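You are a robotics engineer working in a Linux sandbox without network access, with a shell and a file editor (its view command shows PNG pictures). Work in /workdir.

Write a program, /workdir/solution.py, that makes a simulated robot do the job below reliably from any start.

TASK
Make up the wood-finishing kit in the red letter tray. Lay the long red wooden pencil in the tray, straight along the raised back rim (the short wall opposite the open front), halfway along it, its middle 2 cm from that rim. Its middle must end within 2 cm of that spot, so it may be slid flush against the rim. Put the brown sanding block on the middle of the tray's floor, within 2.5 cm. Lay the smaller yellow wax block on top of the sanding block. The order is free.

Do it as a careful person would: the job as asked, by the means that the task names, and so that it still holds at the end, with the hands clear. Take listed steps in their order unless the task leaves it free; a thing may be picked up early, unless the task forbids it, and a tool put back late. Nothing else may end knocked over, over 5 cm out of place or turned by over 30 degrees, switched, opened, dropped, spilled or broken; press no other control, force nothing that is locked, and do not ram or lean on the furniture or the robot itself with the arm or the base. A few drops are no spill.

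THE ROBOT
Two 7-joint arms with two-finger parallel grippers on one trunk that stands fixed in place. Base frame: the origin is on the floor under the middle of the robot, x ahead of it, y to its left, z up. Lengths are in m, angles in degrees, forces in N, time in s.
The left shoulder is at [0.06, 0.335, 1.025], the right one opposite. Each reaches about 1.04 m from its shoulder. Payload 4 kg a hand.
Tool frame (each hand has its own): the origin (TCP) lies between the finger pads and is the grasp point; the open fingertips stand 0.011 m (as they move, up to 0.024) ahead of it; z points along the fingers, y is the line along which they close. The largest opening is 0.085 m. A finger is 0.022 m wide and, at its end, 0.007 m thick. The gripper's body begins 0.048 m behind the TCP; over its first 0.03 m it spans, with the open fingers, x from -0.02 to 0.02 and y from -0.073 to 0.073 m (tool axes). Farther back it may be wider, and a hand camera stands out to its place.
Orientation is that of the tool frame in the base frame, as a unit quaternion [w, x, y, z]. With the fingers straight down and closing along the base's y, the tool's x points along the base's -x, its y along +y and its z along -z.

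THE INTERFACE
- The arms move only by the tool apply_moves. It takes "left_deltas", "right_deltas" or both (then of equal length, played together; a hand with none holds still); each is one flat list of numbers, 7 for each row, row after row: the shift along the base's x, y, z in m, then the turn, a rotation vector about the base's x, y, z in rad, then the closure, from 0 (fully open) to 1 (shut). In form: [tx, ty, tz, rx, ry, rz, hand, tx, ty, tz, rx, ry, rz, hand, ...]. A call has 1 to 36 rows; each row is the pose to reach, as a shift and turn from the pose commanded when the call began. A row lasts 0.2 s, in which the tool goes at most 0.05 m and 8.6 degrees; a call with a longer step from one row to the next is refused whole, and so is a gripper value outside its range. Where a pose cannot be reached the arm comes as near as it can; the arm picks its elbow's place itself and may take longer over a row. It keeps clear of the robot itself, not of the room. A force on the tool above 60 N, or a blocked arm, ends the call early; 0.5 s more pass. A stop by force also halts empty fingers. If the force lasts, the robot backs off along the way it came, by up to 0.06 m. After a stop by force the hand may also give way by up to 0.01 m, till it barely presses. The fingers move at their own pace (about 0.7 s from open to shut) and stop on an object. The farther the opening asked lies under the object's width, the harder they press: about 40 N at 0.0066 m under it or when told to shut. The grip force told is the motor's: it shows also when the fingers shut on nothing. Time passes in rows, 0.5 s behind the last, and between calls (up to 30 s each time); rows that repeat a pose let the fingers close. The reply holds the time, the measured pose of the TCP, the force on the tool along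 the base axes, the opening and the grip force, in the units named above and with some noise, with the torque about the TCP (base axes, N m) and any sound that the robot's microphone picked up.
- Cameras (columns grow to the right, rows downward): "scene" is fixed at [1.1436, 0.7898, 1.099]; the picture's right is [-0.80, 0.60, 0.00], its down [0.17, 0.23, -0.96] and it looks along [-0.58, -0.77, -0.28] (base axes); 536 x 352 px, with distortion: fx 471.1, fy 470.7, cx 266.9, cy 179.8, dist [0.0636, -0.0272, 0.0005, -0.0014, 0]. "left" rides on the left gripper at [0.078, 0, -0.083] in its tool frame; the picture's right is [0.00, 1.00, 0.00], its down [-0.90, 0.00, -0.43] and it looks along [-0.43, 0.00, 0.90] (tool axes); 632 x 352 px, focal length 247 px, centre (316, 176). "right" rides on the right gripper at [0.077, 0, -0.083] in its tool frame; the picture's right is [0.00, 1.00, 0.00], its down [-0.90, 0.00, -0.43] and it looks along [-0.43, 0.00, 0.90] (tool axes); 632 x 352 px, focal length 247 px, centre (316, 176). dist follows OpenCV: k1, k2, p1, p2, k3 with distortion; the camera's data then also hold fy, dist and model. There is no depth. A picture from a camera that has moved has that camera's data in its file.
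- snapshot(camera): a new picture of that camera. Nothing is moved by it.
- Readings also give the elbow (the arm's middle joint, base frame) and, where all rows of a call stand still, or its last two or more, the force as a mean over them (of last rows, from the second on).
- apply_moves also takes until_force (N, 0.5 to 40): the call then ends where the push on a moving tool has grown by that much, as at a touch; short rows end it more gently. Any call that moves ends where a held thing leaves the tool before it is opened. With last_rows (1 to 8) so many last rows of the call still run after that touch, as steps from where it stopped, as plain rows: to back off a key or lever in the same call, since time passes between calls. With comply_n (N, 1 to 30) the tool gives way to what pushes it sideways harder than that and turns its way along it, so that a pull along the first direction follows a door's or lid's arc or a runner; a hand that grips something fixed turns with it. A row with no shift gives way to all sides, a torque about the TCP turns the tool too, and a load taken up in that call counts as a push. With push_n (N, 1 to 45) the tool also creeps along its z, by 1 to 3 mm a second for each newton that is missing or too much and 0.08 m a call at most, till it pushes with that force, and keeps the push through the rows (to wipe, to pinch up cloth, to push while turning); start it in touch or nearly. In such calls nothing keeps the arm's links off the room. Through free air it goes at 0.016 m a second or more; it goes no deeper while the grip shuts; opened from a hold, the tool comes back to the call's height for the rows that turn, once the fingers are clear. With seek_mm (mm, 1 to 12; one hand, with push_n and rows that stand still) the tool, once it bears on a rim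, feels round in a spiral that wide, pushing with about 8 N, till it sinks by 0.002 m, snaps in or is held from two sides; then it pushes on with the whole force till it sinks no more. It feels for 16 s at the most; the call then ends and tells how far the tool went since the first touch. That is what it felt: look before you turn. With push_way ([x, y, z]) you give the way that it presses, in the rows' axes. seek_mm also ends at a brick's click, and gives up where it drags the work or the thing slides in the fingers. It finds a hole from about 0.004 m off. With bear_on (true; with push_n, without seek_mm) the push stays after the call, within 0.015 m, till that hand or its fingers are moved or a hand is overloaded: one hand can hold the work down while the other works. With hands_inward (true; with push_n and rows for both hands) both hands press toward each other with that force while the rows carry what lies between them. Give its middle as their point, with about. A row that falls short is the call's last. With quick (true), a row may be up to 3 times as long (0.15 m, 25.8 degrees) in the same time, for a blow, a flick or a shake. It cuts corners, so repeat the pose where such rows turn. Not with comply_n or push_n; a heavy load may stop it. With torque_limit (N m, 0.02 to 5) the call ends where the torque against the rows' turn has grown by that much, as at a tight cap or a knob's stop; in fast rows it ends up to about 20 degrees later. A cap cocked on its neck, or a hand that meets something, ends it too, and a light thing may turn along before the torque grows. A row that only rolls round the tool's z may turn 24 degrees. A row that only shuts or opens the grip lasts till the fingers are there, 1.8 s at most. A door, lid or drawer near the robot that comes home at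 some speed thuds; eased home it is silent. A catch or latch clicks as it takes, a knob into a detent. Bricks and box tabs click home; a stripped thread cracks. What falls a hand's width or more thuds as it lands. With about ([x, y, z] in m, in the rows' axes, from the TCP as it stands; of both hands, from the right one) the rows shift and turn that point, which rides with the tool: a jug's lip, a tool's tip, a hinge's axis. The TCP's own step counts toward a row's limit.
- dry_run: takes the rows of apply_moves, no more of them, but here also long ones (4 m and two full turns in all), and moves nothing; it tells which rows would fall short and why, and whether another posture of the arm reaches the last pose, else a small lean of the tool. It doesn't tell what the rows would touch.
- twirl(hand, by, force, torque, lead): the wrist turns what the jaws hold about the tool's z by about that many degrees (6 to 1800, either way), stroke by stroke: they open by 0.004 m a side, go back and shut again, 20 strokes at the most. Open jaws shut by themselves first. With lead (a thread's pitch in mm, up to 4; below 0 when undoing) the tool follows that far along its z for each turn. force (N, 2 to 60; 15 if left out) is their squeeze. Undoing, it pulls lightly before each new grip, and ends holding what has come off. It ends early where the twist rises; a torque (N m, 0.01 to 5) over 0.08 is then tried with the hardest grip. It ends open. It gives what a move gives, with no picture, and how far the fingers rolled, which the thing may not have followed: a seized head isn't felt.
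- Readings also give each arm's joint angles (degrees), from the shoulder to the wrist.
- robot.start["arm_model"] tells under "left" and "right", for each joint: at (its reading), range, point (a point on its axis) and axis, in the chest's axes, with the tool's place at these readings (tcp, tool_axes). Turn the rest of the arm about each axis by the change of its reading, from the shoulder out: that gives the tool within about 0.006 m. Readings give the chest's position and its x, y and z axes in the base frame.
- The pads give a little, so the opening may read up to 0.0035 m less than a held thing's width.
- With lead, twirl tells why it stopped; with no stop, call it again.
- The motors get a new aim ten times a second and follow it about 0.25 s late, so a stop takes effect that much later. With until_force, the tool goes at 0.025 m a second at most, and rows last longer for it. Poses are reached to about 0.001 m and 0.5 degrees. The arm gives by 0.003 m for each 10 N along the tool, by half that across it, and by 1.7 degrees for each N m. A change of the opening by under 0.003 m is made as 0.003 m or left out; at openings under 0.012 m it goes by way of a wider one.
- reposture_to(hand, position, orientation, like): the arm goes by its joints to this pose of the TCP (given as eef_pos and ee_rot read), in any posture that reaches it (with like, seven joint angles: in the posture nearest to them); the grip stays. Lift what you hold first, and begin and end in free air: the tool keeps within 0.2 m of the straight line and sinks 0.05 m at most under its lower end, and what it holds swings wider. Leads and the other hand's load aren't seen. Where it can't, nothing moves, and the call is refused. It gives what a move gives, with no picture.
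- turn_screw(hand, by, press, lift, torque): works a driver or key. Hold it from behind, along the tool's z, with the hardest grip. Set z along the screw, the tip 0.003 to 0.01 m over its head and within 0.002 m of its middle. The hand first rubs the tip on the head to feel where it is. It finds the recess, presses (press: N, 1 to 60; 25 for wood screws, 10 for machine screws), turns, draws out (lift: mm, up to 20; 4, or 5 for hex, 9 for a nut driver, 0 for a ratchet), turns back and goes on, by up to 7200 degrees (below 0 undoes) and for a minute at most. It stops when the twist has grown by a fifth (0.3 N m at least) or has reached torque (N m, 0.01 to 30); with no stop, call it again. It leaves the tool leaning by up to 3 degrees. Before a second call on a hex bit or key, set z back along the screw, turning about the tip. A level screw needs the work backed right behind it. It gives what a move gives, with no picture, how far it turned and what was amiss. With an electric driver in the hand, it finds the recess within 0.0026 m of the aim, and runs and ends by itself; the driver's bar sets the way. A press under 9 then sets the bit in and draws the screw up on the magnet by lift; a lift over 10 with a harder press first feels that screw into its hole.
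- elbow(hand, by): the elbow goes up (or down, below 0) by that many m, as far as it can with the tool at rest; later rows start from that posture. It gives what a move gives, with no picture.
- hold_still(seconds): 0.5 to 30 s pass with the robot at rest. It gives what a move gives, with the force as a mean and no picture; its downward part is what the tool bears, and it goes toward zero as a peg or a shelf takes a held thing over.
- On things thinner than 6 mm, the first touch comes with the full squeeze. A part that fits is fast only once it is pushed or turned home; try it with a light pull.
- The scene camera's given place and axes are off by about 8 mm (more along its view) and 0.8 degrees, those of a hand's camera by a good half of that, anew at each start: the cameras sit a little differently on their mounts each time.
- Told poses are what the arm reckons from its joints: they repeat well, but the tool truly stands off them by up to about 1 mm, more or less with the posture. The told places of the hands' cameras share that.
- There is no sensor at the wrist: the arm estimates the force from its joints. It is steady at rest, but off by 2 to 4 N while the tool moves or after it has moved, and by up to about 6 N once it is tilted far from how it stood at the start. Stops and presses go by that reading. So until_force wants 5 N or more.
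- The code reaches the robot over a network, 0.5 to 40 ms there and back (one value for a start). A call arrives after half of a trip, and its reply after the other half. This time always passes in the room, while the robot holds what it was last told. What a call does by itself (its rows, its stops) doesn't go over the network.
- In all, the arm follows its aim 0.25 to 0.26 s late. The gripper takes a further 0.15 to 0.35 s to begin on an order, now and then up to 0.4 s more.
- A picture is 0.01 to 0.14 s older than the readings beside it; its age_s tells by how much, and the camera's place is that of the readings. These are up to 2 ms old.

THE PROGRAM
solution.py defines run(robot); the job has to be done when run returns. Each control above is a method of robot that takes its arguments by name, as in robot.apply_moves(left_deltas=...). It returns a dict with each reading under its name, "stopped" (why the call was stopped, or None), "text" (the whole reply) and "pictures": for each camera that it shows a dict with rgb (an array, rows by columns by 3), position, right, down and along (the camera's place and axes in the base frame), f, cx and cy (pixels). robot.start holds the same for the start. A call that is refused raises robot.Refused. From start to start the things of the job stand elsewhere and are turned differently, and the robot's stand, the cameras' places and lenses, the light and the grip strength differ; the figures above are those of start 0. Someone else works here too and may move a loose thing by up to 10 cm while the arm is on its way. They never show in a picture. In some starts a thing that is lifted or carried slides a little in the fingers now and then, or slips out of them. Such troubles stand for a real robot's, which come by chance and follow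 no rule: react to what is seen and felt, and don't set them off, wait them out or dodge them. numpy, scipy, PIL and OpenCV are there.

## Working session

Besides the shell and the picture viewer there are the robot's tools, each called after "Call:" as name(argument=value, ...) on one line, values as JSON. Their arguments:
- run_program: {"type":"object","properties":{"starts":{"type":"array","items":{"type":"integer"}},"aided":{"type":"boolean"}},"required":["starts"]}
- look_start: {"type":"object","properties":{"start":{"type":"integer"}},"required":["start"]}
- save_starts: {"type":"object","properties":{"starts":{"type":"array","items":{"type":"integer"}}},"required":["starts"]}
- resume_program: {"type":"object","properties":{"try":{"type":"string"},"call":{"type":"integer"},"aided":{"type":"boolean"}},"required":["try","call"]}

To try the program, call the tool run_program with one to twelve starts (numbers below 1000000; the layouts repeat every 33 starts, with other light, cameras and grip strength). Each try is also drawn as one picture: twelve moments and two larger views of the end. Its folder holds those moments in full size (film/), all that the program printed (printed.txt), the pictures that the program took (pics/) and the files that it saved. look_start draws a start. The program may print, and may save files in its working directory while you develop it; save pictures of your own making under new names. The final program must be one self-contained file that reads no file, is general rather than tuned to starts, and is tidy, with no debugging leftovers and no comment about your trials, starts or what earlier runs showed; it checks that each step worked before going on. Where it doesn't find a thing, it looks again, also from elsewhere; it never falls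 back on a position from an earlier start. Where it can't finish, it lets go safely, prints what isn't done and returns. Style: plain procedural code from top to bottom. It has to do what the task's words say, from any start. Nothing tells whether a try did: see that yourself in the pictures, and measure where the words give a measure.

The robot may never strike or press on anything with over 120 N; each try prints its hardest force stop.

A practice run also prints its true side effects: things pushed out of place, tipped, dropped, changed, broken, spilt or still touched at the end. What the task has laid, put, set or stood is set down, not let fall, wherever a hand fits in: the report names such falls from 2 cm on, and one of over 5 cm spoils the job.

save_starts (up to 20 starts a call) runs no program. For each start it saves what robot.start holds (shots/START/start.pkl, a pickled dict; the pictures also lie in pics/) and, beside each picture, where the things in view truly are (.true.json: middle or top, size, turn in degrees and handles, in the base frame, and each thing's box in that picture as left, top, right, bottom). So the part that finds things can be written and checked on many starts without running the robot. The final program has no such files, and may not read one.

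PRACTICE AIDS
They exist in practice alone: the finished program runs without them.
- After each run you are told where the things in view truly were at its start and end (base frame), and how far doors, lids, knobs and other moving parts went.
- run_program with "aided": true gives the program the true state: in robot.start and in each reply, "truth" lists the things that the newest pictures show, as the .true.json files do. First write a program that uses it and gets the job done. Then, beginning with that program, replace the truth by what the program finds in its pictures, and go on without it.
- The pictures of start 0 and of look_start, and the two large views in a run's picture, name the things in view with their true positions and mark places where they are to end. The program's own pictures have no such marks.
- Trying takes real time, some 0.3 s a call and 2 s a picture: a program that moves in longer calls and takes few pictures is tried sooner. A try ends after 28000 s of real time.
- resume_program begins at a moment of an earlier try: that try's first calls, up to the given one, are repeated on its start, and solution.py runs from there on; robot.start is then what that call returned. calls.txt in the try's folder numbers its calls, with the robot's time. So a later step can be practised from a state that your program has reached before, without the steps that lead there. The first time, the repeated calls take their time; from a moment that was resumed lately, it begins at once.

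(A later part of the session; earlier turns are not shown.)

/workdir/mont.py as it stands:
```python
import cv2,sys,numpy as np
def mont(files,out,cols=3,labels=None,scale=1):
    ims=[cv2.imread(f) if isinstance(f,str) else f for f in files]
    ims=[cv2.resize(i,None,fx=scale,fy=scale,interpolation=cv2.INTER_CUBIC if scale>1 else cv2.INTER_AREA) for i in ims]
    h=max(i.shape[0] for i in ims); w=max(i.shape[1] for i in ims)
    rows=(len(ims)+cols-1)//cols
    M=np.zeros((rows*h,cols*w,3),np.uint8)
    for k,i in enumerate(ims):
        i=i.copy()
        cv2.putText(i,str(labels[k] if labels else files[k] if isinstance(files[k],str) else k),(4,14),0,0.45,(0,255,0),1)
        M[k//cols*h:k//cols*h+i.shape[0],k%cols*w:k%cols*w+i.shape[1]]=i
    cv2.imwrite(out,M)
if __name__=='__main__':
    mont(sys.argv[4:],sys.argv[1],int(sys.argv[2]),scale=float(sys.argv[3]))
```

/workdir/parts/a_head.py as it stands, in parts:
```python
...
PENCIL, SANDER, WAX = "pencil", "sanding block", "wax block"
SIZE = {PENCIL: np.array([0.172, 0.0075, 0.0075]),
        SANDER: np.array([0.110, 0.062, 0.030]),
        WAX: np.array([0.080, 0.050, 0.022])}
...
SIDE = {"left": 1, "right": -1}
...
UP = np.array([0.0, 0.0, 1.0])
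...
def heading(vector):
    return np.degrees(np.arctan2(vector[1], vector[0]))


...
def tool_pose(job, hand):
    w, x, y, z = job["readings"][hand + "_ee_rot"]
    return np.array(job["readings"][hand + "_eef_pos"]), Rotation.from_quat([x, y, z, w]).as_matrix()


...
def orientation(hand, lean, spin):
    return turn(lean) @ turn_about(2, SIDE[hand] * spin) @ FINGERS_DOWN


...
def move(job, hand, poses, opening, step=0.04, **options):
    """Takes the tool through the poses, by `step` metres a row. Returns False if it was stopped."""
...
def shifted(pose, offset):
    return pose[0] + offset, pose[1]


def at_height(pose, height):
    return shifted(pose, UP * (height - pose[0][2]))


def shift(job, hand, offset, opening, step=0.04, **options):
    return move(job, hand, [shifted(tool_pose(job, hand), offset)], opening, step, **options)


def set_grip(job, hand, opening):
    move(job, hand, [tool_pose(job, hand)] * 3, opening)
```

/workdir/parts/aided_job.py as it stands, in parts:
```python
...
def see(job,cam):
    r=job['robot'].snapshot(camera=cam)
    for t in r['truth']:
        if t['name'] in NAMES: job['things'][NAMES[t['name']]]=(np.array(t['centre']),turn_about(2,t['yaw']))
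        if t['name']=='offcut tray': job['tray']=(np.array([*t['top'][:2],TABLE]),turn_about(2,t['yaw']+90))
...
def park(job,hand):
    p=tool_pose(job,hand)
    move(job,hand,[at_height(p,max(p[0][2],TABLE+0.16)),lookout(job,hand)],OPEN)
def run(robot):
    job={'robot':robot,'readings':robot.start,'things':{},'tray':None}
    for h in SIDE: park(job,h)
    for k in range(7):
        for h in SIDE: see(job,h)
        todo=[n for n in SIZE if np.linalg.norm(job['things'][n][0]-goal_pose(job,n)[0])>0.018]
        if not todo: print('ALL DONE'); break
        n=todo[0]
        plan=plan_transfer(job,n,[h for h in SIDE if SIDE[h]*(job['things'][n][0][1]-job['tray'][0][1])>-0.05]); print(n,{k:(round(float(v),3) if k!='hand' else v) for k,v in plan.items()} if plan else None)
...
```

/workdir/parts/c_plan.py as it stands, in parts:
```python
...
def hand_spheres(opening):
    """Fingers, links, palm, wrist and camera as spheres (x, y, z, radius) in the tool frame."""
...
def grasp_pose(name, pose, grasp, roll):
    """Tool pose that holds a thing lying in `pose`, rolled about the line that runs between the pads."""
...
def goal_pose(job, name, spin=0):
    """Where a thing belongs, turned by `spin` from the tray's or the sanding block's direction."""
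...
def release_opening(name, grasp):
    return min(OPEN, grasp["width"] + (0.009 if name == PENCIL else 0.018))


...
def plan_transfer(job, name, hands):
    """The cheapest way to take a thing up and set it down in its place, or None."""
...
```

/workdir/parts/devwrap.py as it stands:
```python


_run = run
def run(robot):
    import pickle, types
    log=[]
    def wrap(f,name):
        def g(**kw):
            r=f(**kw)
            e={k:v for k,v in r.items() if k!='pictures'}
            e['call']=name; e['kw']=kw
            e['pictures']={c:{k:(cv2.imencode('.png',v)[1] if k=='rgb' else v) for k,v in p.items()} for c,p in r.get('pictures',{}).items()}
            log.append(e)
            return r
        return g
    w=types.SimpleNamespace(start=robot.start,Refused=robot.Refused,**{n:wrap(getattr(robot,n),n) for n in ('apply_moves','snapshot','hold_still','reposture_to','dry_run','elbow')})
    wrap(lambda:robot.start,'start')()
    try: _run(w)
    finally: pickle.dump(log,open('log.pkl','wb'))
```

```bash
cd /workdir && cat > trace.py <<'E'
import pickle,sys,numpy as np
from scipy.spatial.transform import Rotation as Rot
N={'pencil':'P','sanding block':'S','beeswax block':'W','offcut tray':'T'}
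def trace(d):
    log=pickle.load(open(d+'/log.pkl','rb')); last={}; rd=None
    for i,e in enumerate(log):
        if 'left_eef_pos' in e: rd=e
        if e['stopped'] and 'as was asked' not in e['stopped']:
            h='left' if 'left_deltas' in e['kw'] else 'right'
            print(i,e['time'],'STOP',e['stopped'][:60],e[h+'_eef_pos'],[ (k,v) for k,v in e.items() if 'sound' in k or 'hear' in k])
        for t in e.get('truth',[]):
            if t['name'] in N:
                k=N[t['name']]; v=(t.get('centre',t.get('top')),t['yaw'],t.get('tilt'))
                if k in last and (np.linalg.norm(np.subtract(last[k][0],v[0]))>0.0015 or abs(last[k][1]-v[1])%359>1):
                    s=''
                    for h in ('left','right'):
                        w,x,y,z=rd[h+'_ee_rot']; l=Rot.from_quat([x,y,z,w]).inv().apply(np.array(v[0])-rd[h+'_eef_pos'])
                        if np.linalg.norm(l)<0.2: s=f"{h[0]} {np.round(l*1000).astype(int)} w{rd[h+'_grip_width']}"
                    print(i,rd['time'],k,*v,s)
                last[k]=v
for d in sys.argv[1:]: print(d); trace(d)
E
python3 trace.py runs/005_start1 runs/005_start2; python3 trace.py runs/005_start27 runs/005_start11 | grep " S "
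```

```text
runs/005_start1
15 26.0 P [0.509, 0.207, 0.833] -90.0 10 l [-1  0 22] w0.0067
17 29.5 STOP stopped in row 14 (left hand): the held thing left the tool; [0.7722, -0.0032, 0.8542] []
17 29.5 P [0.743, 0.012, 0.748] -82.0 36 l [-15  75  81] w0.0
32 46.4 STOP stopped in row 4 (left hand): the held thing left the tool;  [0.7379, 0.0303, 0.8608] []
32 46.4 P [0.746, 0.01, 0.748] -76.0 0 l [  1   3 115] w0.0
44 61.6 P [0.747, 0.008, 0.749] -76.0 41 l [16 -1 23] w0.0067
44 61.6 T [0.672, -0.018, 0.744] -90.0 None l [23 79 24] w0.0067
46 63.0 P [0.747, 0.011, 0.837] -76.0 37 l [15 -1 23] w0.0067
48 64.0 STOP stopped in row 3 (left hand): the held thing left the tool;  [0.7668, 0.0181, 0.8599] [('heard', 'thud')]
48 64.0 P [0.749, 0.009, 0.748] -76.0 36 l [-14  46 103] w0.0
63 81.0 P [0.75, 0.008, 0.838] -76.0 36 l [15 -1 26] w0.0064
65 83.1 P [0.817, -0.018, 0.768] -90.0 10 l [15 -1 26] w0.0064
68 86.5 P [0.819, -0.018, 0.749] -90.0 10 l [15 -1 27] w0.0064
69 87.6 P [0.822, -0.018, 0.748] -90.0 54 l [14 -2 32] w0.0168
77 98.8 S [0.623, -0.285, 0.755] -86.0 0 r [-38  84  48] w0.0853
89 114.2 S [0.623, -0.285, 0.844] -86.0 0 r [0 0 9] w0.0621
91 117.1 STOP stopped in row 10 (right hand): the held thing left the tool [0.6604, -0.0832, 0.8517] []
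91 117.1 S [0.65, -0.148, 0.818] -127.0 6 r [-34  56  34] w0.0
95 119.7 S [0.686, -0.182, 0.755] -179.0 0 
runs/005_start2
15 26.2 P [0.638, 0.365, 0.832] -90.0 14 l [ 0 -1 22] w0.0068
17 31.3 P [0.906, -0.021, 0.769] -90.0 67 l [ 1  0 24] w0.0064
20 34.6 P [0.907, -0.021, 0.752] -90.0 67 l [ 0  0 23] w0.0064
21 35.7 P [0.91, -0.021, 0.748] -90.0 36 l [ 1  4 31] w0.0168
34 52.9 S [0.577, -0.273, 0.844] -91.0 0 r [ 0  0 11] w0.062
36 55.5 STOP stopped in row 9 (right hand): the held thing left the tool; [0.6796, -0.1301, 0.8551] []
36 55.5 S [0.659, -0.209, 0.755] -149.0 0 r [-86  48  83] w0.0108
50 67.5 S [0.66, -0.209, 0.846] -149.0 0 r [ 0  0 14] w0.0636
52 70.8 S [0.761, -0.021, 0.771] -179.0 4 r [-1  1 14] w0.0636
55 73.3 S [0.762, -0.02, 0.761] -179.0 4 r [-1  1 14] w0.0636
56 74.5 S [0.761, -0.02, 0.759] 180.0 0 r [-3  0 16] w0.0808
69 90.0 STOP stopped in row 4 (left hand): the held thing left the tool;  [0.7227, 0.1751, 0.8585] []
69 90.0 W [0.724, 0.17, 0.751] -96.0 0 l [-28  -1 104] w0.0384
77 100.4 W [0.779, 0.212, 0.751] -93.0 0 l [-56 -50  33] w0.0744
89 116.1 W [0.779, 0.213, 0.84] -93.0 1 l [-2  0 19] w0.0508
91 120.0 W [0.761, -0.021, 0.799] 0.0 4 l [-1  1 19] w0.0508
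94 122.9 W [0.762, -0.02, 0.787] 0.0 4 l [-1  0 19] w0.0508
95 124.0 W [0.76, -0.02, 0.785] 0.0 0 l [-3  0 21] w0.0684
29 47.5 S [0.686, -0.32, 0.755] -86.0 0 r [-40  72  41] w0.0851
41 63.1 S [0.686, -0.32, 0.845] -86.0 0 r [ 0  0 10] w0.0619
43 67.1 S [0.76, -0.07, 0.77] 180.0 1 r [-1  0 14] w0.0619
46 69.6 S [0.76, -0.07, 0.759] 180.0 0 r [-1  0 14] w0.0619
34 54.5 S [0.83, -0.299, 0.844] -90.0 0 r [-2 -1 18] w0.0648
36 58.7 S [0.735, -0.058, 0.767] 178.0 12 r [-2 -1 17] w0.0648
40 61.5 S [0.734, -0.065, 0.759] 179.0 0 r [-4  5 25] w0.0804
```

```bash
cd /workdir && python3 - <<'E'
s=open('parts/aided_job.py').read()
s=s[:s.index('def run(robot)')]+'''
def st(job,n,tag):
    see(job,'left'); see(job,'right')
    print(tag,n[:4],np.round(job['things'][n][0],3),round(heading(job['things'][n][1][:,0])),'tray',job['tray'][0][:2])
def shove(job,h,n,point,vec,axes,opening,lift,tag,**kw):
    sp=hand_spheres(opening); w=sp[:,:3]@axes.T; low=w[:,2]-sp[:,3]; k=low<low.min()+0.0005
    off=w[k].mean(0); off[2]=low.min()
    g=(point-off,axes)
    move(job,h,[at_height(tool_pose(job,h),max(0.87,tool_pose(job,h)[0][2])),at_height(g,0.87),shifted(g,UP*0.012)],opening)
    move(job,h,[shifted(g,-UP*0.012)],opening,0.002,until_force=6)
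    z=tool_pose(job,h)[0][2]-g[0][2]
    p=shifted(tool_pose(job,h),UP*lift)
    move(job,h,[p,shifted(p,np.array(vec))],opening,0.005,**kw); f=job['readings'][h+'_wrist_force']
    shift(job,h,UP*0.09,opening,0.02)
    st(job,n,f'{tag} {vec} dz {z:.4f} f {f}')
def transfer(job,n,dx=0,dy=0):
    plan=plan_transfer(job,n,['right' if n==SANDER else 'left']); h=plan['hand']
    g=grasp_pose(n,job['things'][n],plan,plan['take_roll'])
    move(job,h,[shifted(g,UP*0.1),shifted(g,UP*0.015)],plan['opening'])
    move(job,h,[g],plan['opening'],0.005); set_grip(job,h,0)
    put=grasp_pose(n,shifted(goal_pose(job,n,plan['put_spin']),np.array([dx,dy,0])),plan,plan['put_roll'])
    move(job,h,[at_height(g,0.85),at_height(put,0.85),shifted(put,UP*0.015)],0)
    move(job,h,[shifted(put,UP*0.003)],0,0.004); o=release_opening(n,plan); set_grip(job,h,o)
    p=tool_pose(job,h); p=shifted(p,-p[1][:,2]*0.03+UP*0.005)
    move(job,h,[p,shifted(p,UP*0.08)],o,0.012); st(job,n,'put')
def run(robot):
    job={'robot':robot,'readings':robot.start,'things':{},'tray':None}
    for h in SIDE: park(job,h)
    st(job,SANDER,'start'); st(job,WAX,'start'); st(job,PENCIL,'start')
    T=job['things']; top=lambda n:T[n][0]+UP*SIZE[n][2]/2
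    O=lambda h,l,s:orientation(h,np.array([0,-np.radians(l),0]),s)
    shove(job,'right',SANDER,top(SANDER),[0.05,0,0],O('right',0,180),0.04,0,'drag')
    shove(job,'right',SANDER,top(SANDER),[-0.05,0,0],O('right',25,180),0.04,0,'drag25'); park(job,'right')
    shove(job,'left',WAX,top(WAX),[0,0.05,0],O('left',10,180),0.0,0,'drag')
    shove(job,'left',PENCIL,top(PENCIL),[0.03,0,0],O('left',0,180),0.05,0,'drag')
    shove(job,'left',PENCIL,top(PENCIL),[0,0.03,0],O('left',0,180),0.05,0,'drag')
    shove(job,'left',PENCIL,top(PENCIL)-[0.016,0,0],[-0.03,0,0],O('left',12,180),0.05,0,'drag12')
    transfer(job,PENCIL,-0.09,0.03)
    shove(job,'left',PENCIL,T[PENCIL][0]-[0.022,0,0.004],[0.06,-0.03,0],O('left',40,180),0.06,0.004,'push40')
    shove(job,'left',PENCIL,top(PENCIL)-[0.003,0,0],[0,0.03,0],O('left',40,180),0.05,0,'drag40')
    shove(job,'left',PENCIL,top(PENCIL)-[0.0,0,0],[-0.02,-0.02,0],O('left',40,180),0.05,0,'drag40')
    shove(job,'left',PENCIL,T[PENCIL][0]-[-0.022,0,0.004],[-0.05,0,0],O('left',40,180),0.06,0.004,'pull40')
    shove(job,'left',PENCIL,T[PENCIL][0]-[0.022,0,0.004],[0.10,0,0],O('left',42,180),0.06,0.004,'push40'); park(job,'left')
    transfer(job,SANDER)
    shove(job,'right',SANDER,top(SANDER),[0,-0.05,0],O('right',10,180),0.0,0,'drag'); park(job,'right')
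    transfer(job,WAX,-0.02,0.075)
    shove(job,'left',WAX,top(WAX),[-0.05,0,0],O('left',10,180),0.0,0,'drag')
'''
open('parts/exp.py','w').write(s)
E
cat parts/a_head.py parts/c_plan.py parts/exp.py parts/devwrap.py > solution.py
```

```text
(no output)
```

Call:
run_program(starts=[6,30], aided=true)

```text
start 6: the program ran to its end; ended at 194 s after 118 calls; force stops 0; side effects: none; picture: runs/006_start6/film.png
truly, at the start (base frame, m): pencil middle [0.567, 0.325, 0.744], turned -90.0 degrees; offcut tray top [0.71, -0.02, 0.744], turned -90.0 degrees; sanding block middle [0.529, -0.288, 0.755], turned -90.0 degrees; beeswax block middle [0.743, 0.366, 0.751], turned 113.0 degrees; letter tray middle [0.71, -0.02, 0.772], turned -90.0 degrees
truly, at the end (base frame, m): pencil middle [0.884, 0.004, 0.748], turned -90.0 degrees; offcut tray top [0.722, -0.02, 0.744], turned -90.0 degrees; sanding block middle [0.722, -0.035, 0.759], turned -180.0 degrees; beeswax block middle [0.699, 0.039, 0.755], turned 180.0 degrees; letter tray middle [0.722, -0.02, 0.772], turned -90.0 degrees; grey spacer middle [0.838, 0.183, 0.748], turned -90.0 degrees; metal card middle [0.869, 0.141, 0.743], turned -90.0 degrees; grey spacer middle [0.897, 0.183, 0.748], turned -90.0 degrees
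truly, parts that move: amber laser shield slides from 0 (shut) to 165 (open) mm: 165 at the start, 165 to 165 on the way, 165 at the end
start sand [ 0.529 -0.288  0.755] -90 tray [ 0.71 -0.02]
start wax  [0.743 0.366 0.751] 113 tray [ 0.71 -0.02]
start penc [0.567 0.325 0.744] -90 tray [ 0.71 -0.02]
drag [0.05, 0, 0] dz -0.0124 f [0.8, 1.4, 0.0] sand [ 0.626 -0.258  0.755] -95 tray [ 0.71 -0.02]
drag25 [-0.05, 0, 0] dz 0.0007 f [2.1, 1.2, 0.5] sand [ 0.623 -0.258  0.755] -95 tray [ 0.71 -0.02]
drag [0, 0.05, 0] dz -0.0007 f [-0.4, -0.1, -1.2] wax  [0.744 0.371 0.751] 113 tray [ 0.71 -0.02]
drag [0.03, 0, 0] dz -0.0017 f [-0.5, 0.1, -2.0] penc [0.568 0.325 0.744] -90 tray [ 0.71 -0.02]
drag [0, 0.03, 0] dz -0.0016 f [-0.7, 0.6, -1.9] penc [0.569 0.33  0.744] -90 tray [ 0.71 -0.02]
drag12 [-0.03, 0, 0] dz -0.0043 f [0.0, 0.2, -1.9] penc [0.568 0.33  0.744] -90 tray [ 0.71 -0.02]
put penc [0.767 0.01  0.748] -90 tray [ 0.71 -0.02]
push40 [0.06, -0.03, 0] dz 0.0006 f [1.5, 1.5, -0.7] penc [0.81  0.003 0.748] -90 tray [ 0.711 -0.02 ]
drag40 [0, 0.03, 0] dz -0.0025 f [0.3, -0.7, -2.0] penc [0.811 0.003 0.748] -90 tray [ 0.711 -0.02 ]
drag40 [-0.02, -0.02, 0] dz -0.0002 f [0.3, 0.9, -1.7] penc [0.813 0.003 0.748] -90 tray [ 0.711 -0.02 ]
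pull40 [-0.05, 0, 0] dz 0.0004 f [1.4, -0.5, -0.6] penc [0.795 0.003 0.748] -90 tray [ 0.711 -0.02 ]
push40 [0.1, 0, 0] dz 0.0006 f [0.8, 0.3, -1.8] penc [0.884 0.004 0.748] -90 tray [ 0.722 -0.02 ]
put sand [ 0.722 -0.02   0.759] -180 tray [ 0.722 -0.02 ]
drag [0, -0.05, 0] dz -0.0002 f [1.2, 1.9, -0.3] sand [ 0.722 -0.035  0.759] -180 tray [ 0.722 -0.02 ]
put wax  [0.702 0.04  0.755] 180 tray [ 0.722 -0.02 ]
drag [-0.05, 0, 0] dz -0.0006 f [0.4, 0.5, -2.0] wax  [0.699 0.039 0.755] 180 tray [ 0.722 -0.02 ]

start 30: the program ran to its end; ended at 190 s after 118 calls; force stops 0; side effects: none; picture: runs/006_start30/film.png
truly, at the start (base frame, m): pencil middle [0.64, 0.269, 0.744], turned -90.0 degrees; offcut tray top [0.71, -0.07, 0.744], turned -90.0 degrees; sanding block middle [0.723, -0.329, 0.755], turned -90.0 degrees; beeswax block middle [0.719, 0.31, 0.751], turned -83.0 degrees; letter tray middle [0.71, -0.07, 0.772], turned -90.0 degrees
truly, at the end (base frame, m): pencil middle [0.818, -0.047, 0.748], turned -90.0 degrees; offcut tray top [0.712, -0.071, 0.744], turned -90.0 degrees; sanding block middle [0.712, -0.085, 0.759], turned 179.0 degrees; beeswax block middle [0.682, -0.009, 0.755], turned -1.0 degrees; letter tray middle [0.712, -0.071, 0.772], turned -90.0 degrees; grey spacer middle [0.838, 0.133, 0.748], turned -90.0 degrees; metal card middle [0.869, 0.091, 0.743], turned -90.0 degrees; grey spacer middle [0.897, 0.133, 0.748], turned -90.0 degrees
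truly, parts that move: amber laser shield slides from 0 (shut) to 165 (open) mm: 165 at the start, 165 to 165 on the way, 165 at the end; laser power switch turns from -12 (shut) to 12 (open) degrees: 12 at the start, 12 to 12 on the way, 12 at the end; material dial turns from -50 (shut) to 50 (open) degrees: -50 at the start, -50 to -50 on the way, -50 at the end; outline button slides from 0 (shut) to 3 (open) mm: -0 at the start, -0 to -0 on the way, -0 at the end
start sand [ 0.723 -0.329  0.755] -90 tray [ 0.71 -0.07]
start wax  [0.719 0.31  0.751] -83 tray [ 0.71 -0.07]
start penc [0.64  0.269 0.744] -90 tray [ 0.71 -0.07]
drag [0.05, 0, 0] dz -0.0006 f [-0.9, 0.2, 0.2] sand [ 0.73  -0.33   0.755] -90 tray [ 0.71 -0.07]
drag25 [-0.05, 0, 0] dz 0.0011 f [-0.6, -0.7, 0.0] sand [ 0.725 -0.33   0.755] -88 tray [ 0.71 -0.07]
drag [0, 0.05, 0] dz -0.0003 f [-0.9, -2.5, 0.1] wax  [0.719 0.313 0.751] -83 tray [ 0.71 -0.07]
drag [0.03, 0, 0] dz -0.0012 f [-1.0, -3.4, -0.3] penc [0.649 0.269 0.744] -90 tray [ 0.71 -0.07]
drag [0, 0.03, 0] dz -0.0011 f [1.1, -1.2, 0.8] penc [0.65  0.272 0.744] -90 tray [ 0.71 -0.07]
drag12 [-0.03, 0, 0] dz -0.0040 f [0.3, -1.6, 1.7] penc [0.65  0.272 0.744] -90 tray [ 0.71 -0.07]
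put penc [ 0.767 -0.04   0.748] -90 tray [ 0.71 -0.07]
push40 [0.06, -0.03, 0] dz 0.0007 f [-1.3, -0.2, 0.8] penc [ 0.77  -0.046  0.748] -90 tray [ 0.71 -0.07]
drag40 [0, 0.03, 0] dz -0.0010 f [-0.8, -0.4, -0.2] penc [ 0.77  -0.047  0.748] -90 tray [ 0.711 -0.07 ]
drag40 [-0.02, -0.02, 0] dz 0.0002 f [1.0, -1.5, 1.9] penc [ 0.767 -0.047  0.748] -90 tray [ 0.711 -0.07 ]
pull40 [-0.05, 0, 0] dz 0.0009 f [0.2, -0.2, 0.9] penc [ 0.734 -0.048  0.748] -90 tray [ 0.711 -0.07 ]
push40 [0.1, 0, 0] dz 0.0010 f [-0.2, -0.5, 2.1] penc [ 0.818 -0.047  0.748] -90 tray [ 0.712 -0.071]
put sand [ 0.711 -0.071  0.759] 179 tray [ 0.712 -0.071]
drag [0, -0.05, 0] dz -0.0000 f [-1.2, 0.4, -2.0] sand [ 0.712 -0.085  0.759] 179 tray [ 0.712 -0.071]
put wax  [ 0.692 -0.007  0.755] -1 tray [ 0.712 -0.071]
drag [-0.05, 0, 0] dz -0.0005 f [0.3, -0.3, 1.1] wax  [ 0.682 -0.009  0.755] -1 tray [ 0.712 -0.071]
```

```bash
cd /workdir && python3 - <<'E'
import pickle,numpy as np
log=pickle.load(open('runs/005_start1/log.pkl','rb'))
for i in range(37,46):
    e=log[i]
    if e['call']=='snapshot': print(i,[(t['name'],t.get('top',t.get('centre'))) for t in e['truth'] if t['name'] in('offcut tray','pencil')])
    else: print(i,e['time'],e['left_eef_pos'],e['left_wrist_force'],e['left_grip_width'],str(e['stopped'])[:30],len(e['kw']['left_deltas'])//7)
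s=open('parts/exp.py').read()
a=s.index("    shove(job,'right',SANDER,top(SANDER),[0.05")
s=s[:a]+'''    P=dict(push_n=6,push_way=[0,0,-1])
    shove(job,'right',SANDER,top(SANDER),[0.05,0,0],O('right',0,180),0.04,-0.002,'drag')
    shove(job,'right',SANDER,top(SANDER),[-0.05,0,0],O('right',25,180),0.04,-0.002,'drag25')
    shove(job,'right',SANDER,top(SANDER),[0.05,0,0],O('right',25,180),0.04,0,'drag25P',**P); park(job,'right')
    shove(job,'left',WAX,top(WAX),[0,0.05,0],O('left',10,180),0.0,-0.002,'drag')
    shove(job,'left',WAX,top(WAX),[0,-0.05,0],O('left',10,180),0.0,0,'dragP',**P)
    shove(job,'left',PENCIL,top(PENCIL),[0.03,0,0],O('left',0,180),0.05,-0.002,'drag')
    shove(job,'left',PENCIL,top(PENCIL),[0,0.03,0],O('left',0,180),0.05,-0.002,'drag')
    shove(job,'left',PENCIL,top(PENCIL)-[0.010,0,0],[-0.03,0,0],O('left',12,180),0.05,-0.002,'drag12')
    transfer(job,PENCIL,-0.09,0.03)
    shove(job,'left',PENCIL,T[PENCIL][0]-[0.022,0,0.004],[0.06,-0.03,0],O('left',40,180),0.06,0.0015,'push40')
    shove(job,'left',PENCIL,top(PENCIL)-[0.003,0,0],[0,0.03,0],O('left',40,180),0.05,-0.002,'drag40')
    shove(job,'left',PENCIL,top(PENCIL)-[0.0,0,0],[-0.02,-0.02,0],O('left',40,180),0.05,-0.002,'drag40')
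    shove(job,'left',PENCIL,T[PENCIL][0]-[-0.022,0,0.004],[-0.05,0,0],O('left',40,180),0.06,0.0015,'pull40')
    shove(job,'left',PENCIL,T[PENCIL][0]-[0.022,0,0.004],[job['tray'][0][0]+0.16-T[PENCIL][0][0],0,0],O('left',42,180),0.06,0.0015,'push40'); park(job,'left')
    transfer(job,SANDER)
    shove(job,'right',SANDER,top(SANDER),[0,-0.05,0],O('right',10,180),0.0,-0.002,'drag'); park(job,'right')
    transfer(job,WAX,-0.02,0.075)
    shove(job,'left',WAX,top(WAX),[-0.05,0,0],O('left',10,180),0.0,-0.002,'drag')
'''
s=s.replace("print(tag,n[:4],np.round(job['things'][n][0],3)","old=job.setdefault('old',{}).get(n,0); job['old'][n]=job['things'][n][0]; print(tag,n[:4],np.round(job['things'][n][0]-old,3)")
open('parts/exp.py','w').write(s)
E
cat parts/a_head.py parts/c_plan.py parts/exp.py parts/devwrap.py > solution.py
```

```text
37 [('pencil', [0.746, 0.01, 0.748]), ('offcut tray', [0.66, -0.02, 0.744])]
38 54.4 [0.7406, 0.0281, 0.862] [-1.1, 0.7, 0.5] 0.0853 None 16
39 [('pencil', [0.746, 0.01, 0.748]), ('offcut tray', [0.66, -0.02, 0.744])]
40 56.0 [0.7393, 0.0286, 0.7883] [-0.5, 2.1, 0.5] 0.0316 None 5
41 [('pencil', [0.746, 0.01, 0.748]), ('offcut tray', [0.66, -0.02, 0.744])]
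42 59.1 [0.7403, 0.0279, 0.7691] [-2.0, 2.4, 6.2] 0.0319 None 13
43 59.9 [0.7403, 0.0279, 0.7691] [-1.8, 2.1, 5.4] 0.0319 None 1
44 61.6 [0.7402, 0.0267, 0.7693] [-1.0, 1.6, 3.6] 0.0067 None 3
45 [('pencil', [0.747, 0.008, 0.749]), ('offcut tray', [0.672, -0.018, 0.744])]
```

Call:
run_program(starts=[6], aided=true)

```text
start 6: the program ran to its end; ended at 233 s after 132 calls; force stops 0; side effects: arm stand was pushed out of place; offcut tray was pushed out of place; picture: runs/007_start6/film.png
truly, at the start (base frame, m): pencil middle [0.567, 0.325, 0.744], turned -90.0 degrees; offcut tray top [0.71, -0.02, 0.744], turned -90.0 degrees; sanding block middle [0.529, -0.288, 0.755], turned -90.0 degrees; beeswax block middle [0.743, 0.366, 0.751], turned 113.0 degrees; letter tray middle [0.71, -0.02, 0.772], turned -90.0 degrees
truly, at the end (base frame, m): pencil middle [0.834, 0.34, 0.744], turned -10.0 degrees; offcut tray top [0.756, -0.145, 0.744], turned -90.0 degrees; sanding block middle [0.683, -0.209, 0.759], turned 143.0 degrees; beeswax block middle [0.634, -0.108, 0.755], turned 142.0 degrees; letter tray middle [0.756, -0.145, 0.772], turned -90.0 degrees; metal card middle [0.869, 0.14, 0.743], turned -91.0 degrees; metal card middle [0.868, 0.14, 0.74], turned -90.0 degrees; metal card middle [0.869, 0.14, 0.742], turned -91.0 degrees; filter plug middle [0.77, -0.341, 0.628], turned 0.0 degrees; grey spacer middle [0.838, 0.183, 0.748], turned -90.0 degrees; grey spacer middle [0.902, 0.181, 0.748], turned -109.0 degrees
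truly, parts that move: amber laser shield slides from 0 (shut) to 165 (open) mm: 165 at the start, 165 to 165 on the way, 165 at the end
start sand [ 0.529 -0.288  0.755] -90 tray [ 0.71 -0.02]
start wax  [0.743 0.366 0.751] 113 tray [ 0.71 -0.02]
start penc [0.567 0.325 0.744] -90 tray [ 0.71 -0.02]
drag [0.05, 0, 0] dz -0.0006 f [-1.2, 0.7, 3.9] sand [0.048 0.    0.   ] -90 tray [ 0.71 -0.02]
drag25 [-0.05, 0, 0] dz 0.0005 f [4.6, 1.3, 2.8] sand [-0.049 -0.001  0.   ] -90 tray [ 0.71 -0.02]
drag25P [0.05, 0, 0] dz 0.0007 f [-0.8, 1.8, 6.9] sand [0.051 0.    0.   ] -90 tray [ 0.71 -0.02]
drag [0, 0.05, 0] dz -0.0007 f [-0.9, -1.5, 0.7] wax  [0.001 0.045 0.   ] 113 tray [ 0.71 -0.02]
dragP [0, -0.05, 0] dz -0.0006 f [-0.5, 3.4, 5.4] wax  [ 0.001 -0.049  0.   ] 112 tray [ 0.71 -0.02]
drag [0.03, 0, 0] dz -0.0018 f [-1.1, 0.3, -1.4] penc [0.015 0.    0.   ] -90 tray [ 0.71 -0.02]
drag [0, 0.03, 0] dz -0.0014 f [-0.9, -1.9, 1.1] penc [0.001 0.014 0.   ] -90 tray [ 0.71 -0.02]
drag12 [-0.03, 0, 0] dz -0.0033 f [1.7, 1.1, -0.7] penc [-0.011  0.     0.   ] -90 tray [ 0.71 -0.02]
put penc [ 0.016 -0.038  0.   ] -92 tray [ 0.758 -0.134]
push40 [0.06, -0.03, 0] dz 0.0009 f [-0.6, 1.3, -1.0] penc [ 0.045 -0.006  0.   ] -90 tray [ 0.758 -0.134]
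drag40 [0, 0.03, 0] dz -0.0060 f [0.9, -0.9, 2.8] penc [0.009 0.001 0.   ] -90 tray [ 0.758 -0.134]
drag40 [-0.02, -0.02, 0] dz -0.0001 f [1.5, 1.0, -1.3] penc [-0.002 -0.002  0.   ] -90 tray [ 0.758 -0.134]
pull40 [-0.05, 0, 0] dz 0.0007 f [1.7, -0.2, -0.7] penc [-0.04  0.    0.  ] -89 tray [ 0.758 -0.134]
push40 [np.float64(0.31800000000000006), 0, 0] dz 0.0007 f [-8.7, 0.1, 0.0] penc [0.234 0.047 0.   ] -10 tray [ 0.758 -0.134]
put sand [0.11  0.116 0.004] 134 tray [ 0.758 -0.134]
drag [0, -0.05, 0] dz -0.0004 f [0.6, 5.3, 3.4] sand [ 0.001 -0.033  0.   ] 135 tray [ 0.757 -0.145]
put wax  [-0.067 -0.47   0.004] 138 tray [ 0.757 -0.145]
drag [-0.05, 0, 0] dz -0.0008 f [2.3, 0.4, 1.8] wax  [-0.044  0.     0.   ] 142 tray [ 0.756 -0.145]
```

```bash
cd /workdir && python3 trace.py runs/007_start6 | grep -E "STOP| T " | cut -c1-150
cat > data.py <<'E'
import pickle,json,glob,cv2,numpy as np
NM={'pencil':'pencil','sanding block':'sanding block','beeswax block':'wax block','offcut tray':'tray'}
def shot(i):
    s=pickle.load(open(f'shots/{i}/start.pkl','rb')); T={}
    for f in glob.glob(f'shots/{i}/pics/*.true.json'):
        for t in json.load(open(f))['things']:
            if t['name'] in NM: T[NM[t['name']]]=t
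    return s,T
def runlog(d):
    log=pickle.load(open(d+'/log.pkl','rb')); T={}; rd=None; out=[]
    for i,e in enumerate(log):
        if 'left_eef_pos' in e: rd=e
        for t in e.get('truth',[]):
            if t['name'] in NM: T[NM[t['name']]]=t
        for c,p in e['pictures'].items():
            p=dict(p,rgb=cv2.imdecode(p['rgb'],1)); out.append(dict(i=i,cam=c,pic=p,T=dict(T),rd=rd))
    return out
def proj(p,X):
    d=np.asarray(X)-p['position']; z=d@p['along']
    return np.stack([p['cx']+p['f']*(d@p['right'])/z,p['cy']+p['f']*(d@p['down'])/z],-1)
E
python3 - <<'E'
from data import *
R={}
for i in range(40):
    s,T=shot(i)
    for c in ('left','right'):
        p=s['pictures'][c]; im=cv2.GaussianBlur(p['rgb'].astype(np.float32),(0,0),1.5)
        mn=im.min(2); w=np.median(im[mn>=np.percentile(mn,88)],0)
        R.setdefault('white',[]).append([w[1],w[0]/w[1]*100,w[2]/w[1]*100])
        hsv=cv2.cvtColor(im/w,cv2.COLOR_RGB2HSV)
        for n in ('sanding block','wax block','tray'):
            if (n[0]=='s' and c=='left') or (n[0]=='w' and c=='right'): continue
            t=T[n]; X=np.array(t.get('centre',t.get('top')))+[0,0,0.011*(n!='tray')]
            u,v=np.round(proj(p,X)).astype(int)
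            if 0<=u<632 and 0<=v<352 and hsv[v,u,2]>0.4:
                h=hsv[v,u]; R.setdefault(n,[]).append([(h[0]+180)%360-180,h[1]*100,h[2]*100])
for n,v in R.items(): print(n,len(v)); print(np.round(np.percentile(v,[0,10,50,90,100],axis=0).T))
ims=[]
L=runlog('runs/005_start28'); print([(e['i'],e['cam']) for e in L])
from mont import mont
sel=[e for e in L if e['i'] in (5,6,8,27,29,34,36,47,49,56,57,65)]
print(len(sel))
mont([e['pic']['rgb'][...,::-1] for e in sel],'v/a.png',3,[e['i'] for e in sel],0.8)
E
```

```text
63 95.4 STOP stopped in row 7 (left hand): the held thing left the tool;  [0.6261, 0.2392, 0.8483] []
65 110.1 T [0.76, -0.131, 0.744] -92.0 None l [138  38  53] w0.0
66 112.4 T [0.758, -0.134, 0.744] -92.0 None l [141  40  51] w0.0168
105 183.9 STOP stopped in row 14 (right hand): the held thing left the tool [0.7277, -0.1635, 0.8501] []
113 201.9 T [0.757, -0.145, 0.744] -90.0 None r [ 54 -78  66] w0.0
white 80
[[182. 203. 220. 254. 255.]
 [ 96. 100. 103. 106. 111.]
 [ 90.  92.  95. 100. 103.]]
wax block 39
[[ 38.  38.  39.  40.  49.]
 [ 62.  63.  70.  73.  76.]
 [ 88.  90.  96.  99. 100.]]
tray 64
[[ -6.   0.   3.   4.   6.]
 [ 22.  46.  61.  71.  78.]
 [ 55.  71.  76.  83. 102.]]
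sanding block 38
[[30. 31. 32. 33. 34.]
 [45. 47. 49. 52. 53.]
 [78. 80. 87. 92. 95.]]
[(0, 'scene'), (0, 'right'), (0, 'left'), (5, 'left'), (6, 'right'), (8, 'left'), (10, 'left'), (14, 'left'), (16, 'left'), (18, 'left'), (19, 'right'), (23, 'left'), (25, 'left'), (26, 'right'), (28, 'right'), (30, 'right'), (33, 'right'), (35, 'right'), (37, 'right'), (38, 'left'), (42, 'right'), (44, 'left'), (45, 'right'), (47, 'left'), (49, 'left'), (52, 'left'), (54, 'left'), (56, 'left'), (57, 'right'), (61, 'left'), (63, 'left'), (64, 'right')]
7
```

View /workdir/v/a.png

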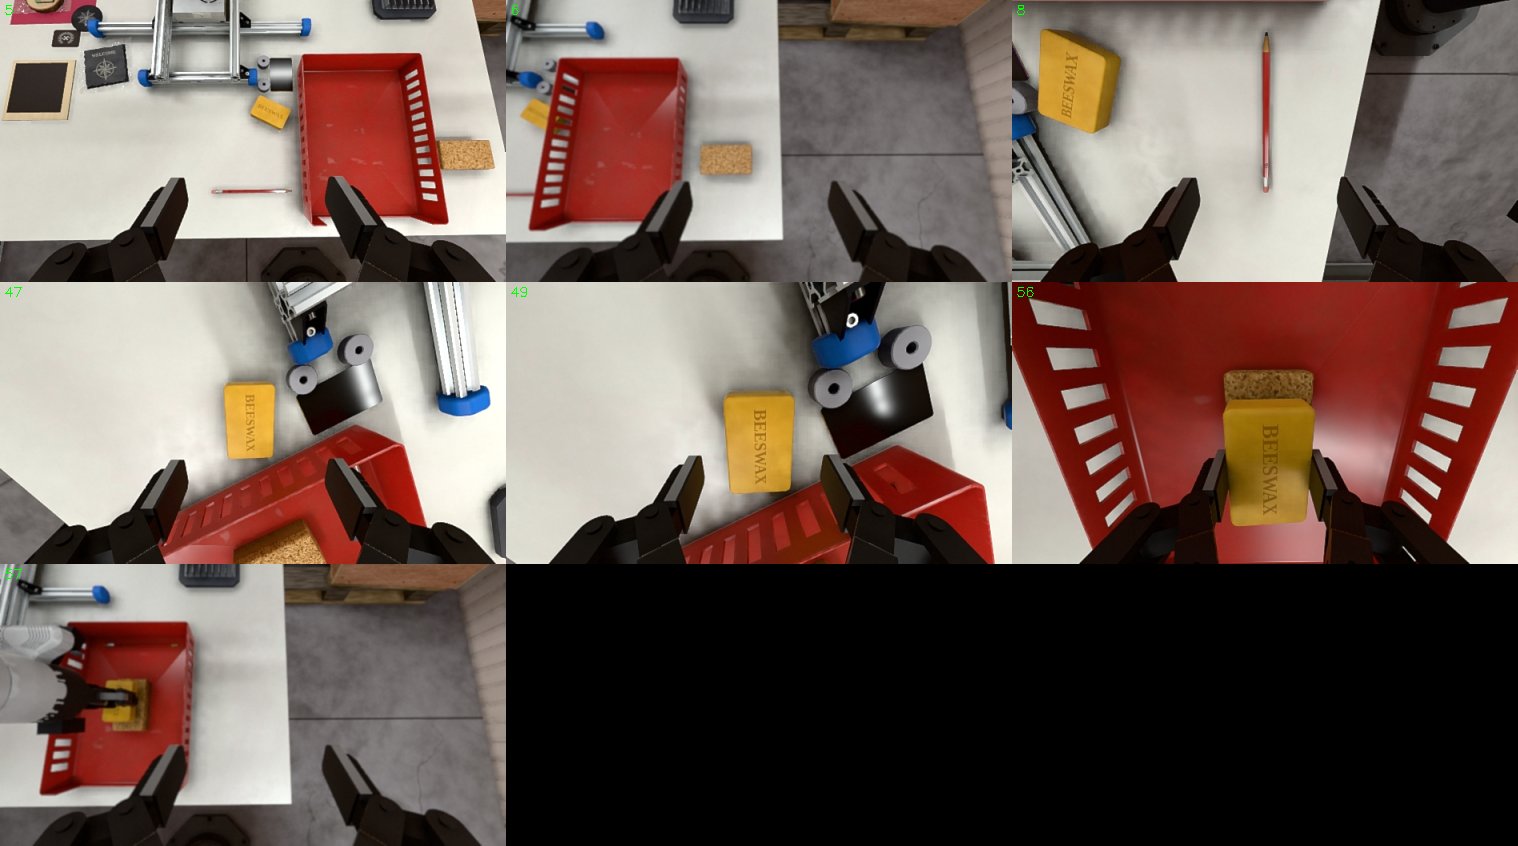

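```bash
cd /workdir && python3 - <<'E'
from data import *
from scipy.spatial.transform import Rotation as Rot
import itertools
from mont import mont
ims=[]
for d,h in (('28','left'),('28','right'),('23','left')):
    L=[e for e in runlog('runs/005_start'+d) if e['cam']==h and e['rd'][h+'_grip_width']>0.0845]
    e=L[2]; p=e['pic']; w,x,y,z=e['rd'][h+'_ee_rot']; R=Rot.from_quat([x,y,z,w]).as_matrix(); t=np.array(e['rd'][h+'_eef_pos'])
    print(np.round(R.T@(p['position']-t),4),np.round(R.T@p['along'],4),np.round(R.T@p['right'],4),[l['rd'][h+'_grip_width'] for l in L])
    k=4
    im=cv2.resize((255*(p['rgb'][...,::-1]/255.)**0.6).astype(np.uint8),None,fx=k,fy=k,interpolation=cv2.INTER_CUBIC)
    for s in (1,-1):
        for c in itertools.product((-.011,.011),(.0425*s,.05*s),(.011,-.0265)):
            u=proj(p,t+R@c); cv2.circle(im,tuple(int(a) for a in u*k),3,(0,255,0),-1)
    ims.append(im[195*k:,130*k:500*k])
mont(ims[:2],'v/a.png',1)
E
```

```text
[ 0.0761  0.0003 -0.0834] [-4.316e-01  3.000e-04  9.020e-01] [ 2.e-04  1.e+00 -2.e-04] [0.0851, 0.0851, 0.0851, 0.0851, 0.0851, 0.0851, 0.0851, 0.0851]
[ 0.0768  0.0008 -0.0824] [-4.304e-01 -2.000e-04  9.026e-01] [-8.e-04  1.e+00 -1.e-04] [0.0851, 0.0851, 0.0851, 0.0851, 0.0851, 0.0851, 0.0851, 0.0851, 0.0851]
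[ 0.0764 -0.0008 -0.0832] [-0.4285 -0.0017  0.9035] [-2.2e-03  1.0e+00  8.0e-04] [0.0853, 0.0853, 0.0853, 0.0853, 0.0853, 0.0853, 0.0853, 0.0853, 0.0853, 0.0853]
```

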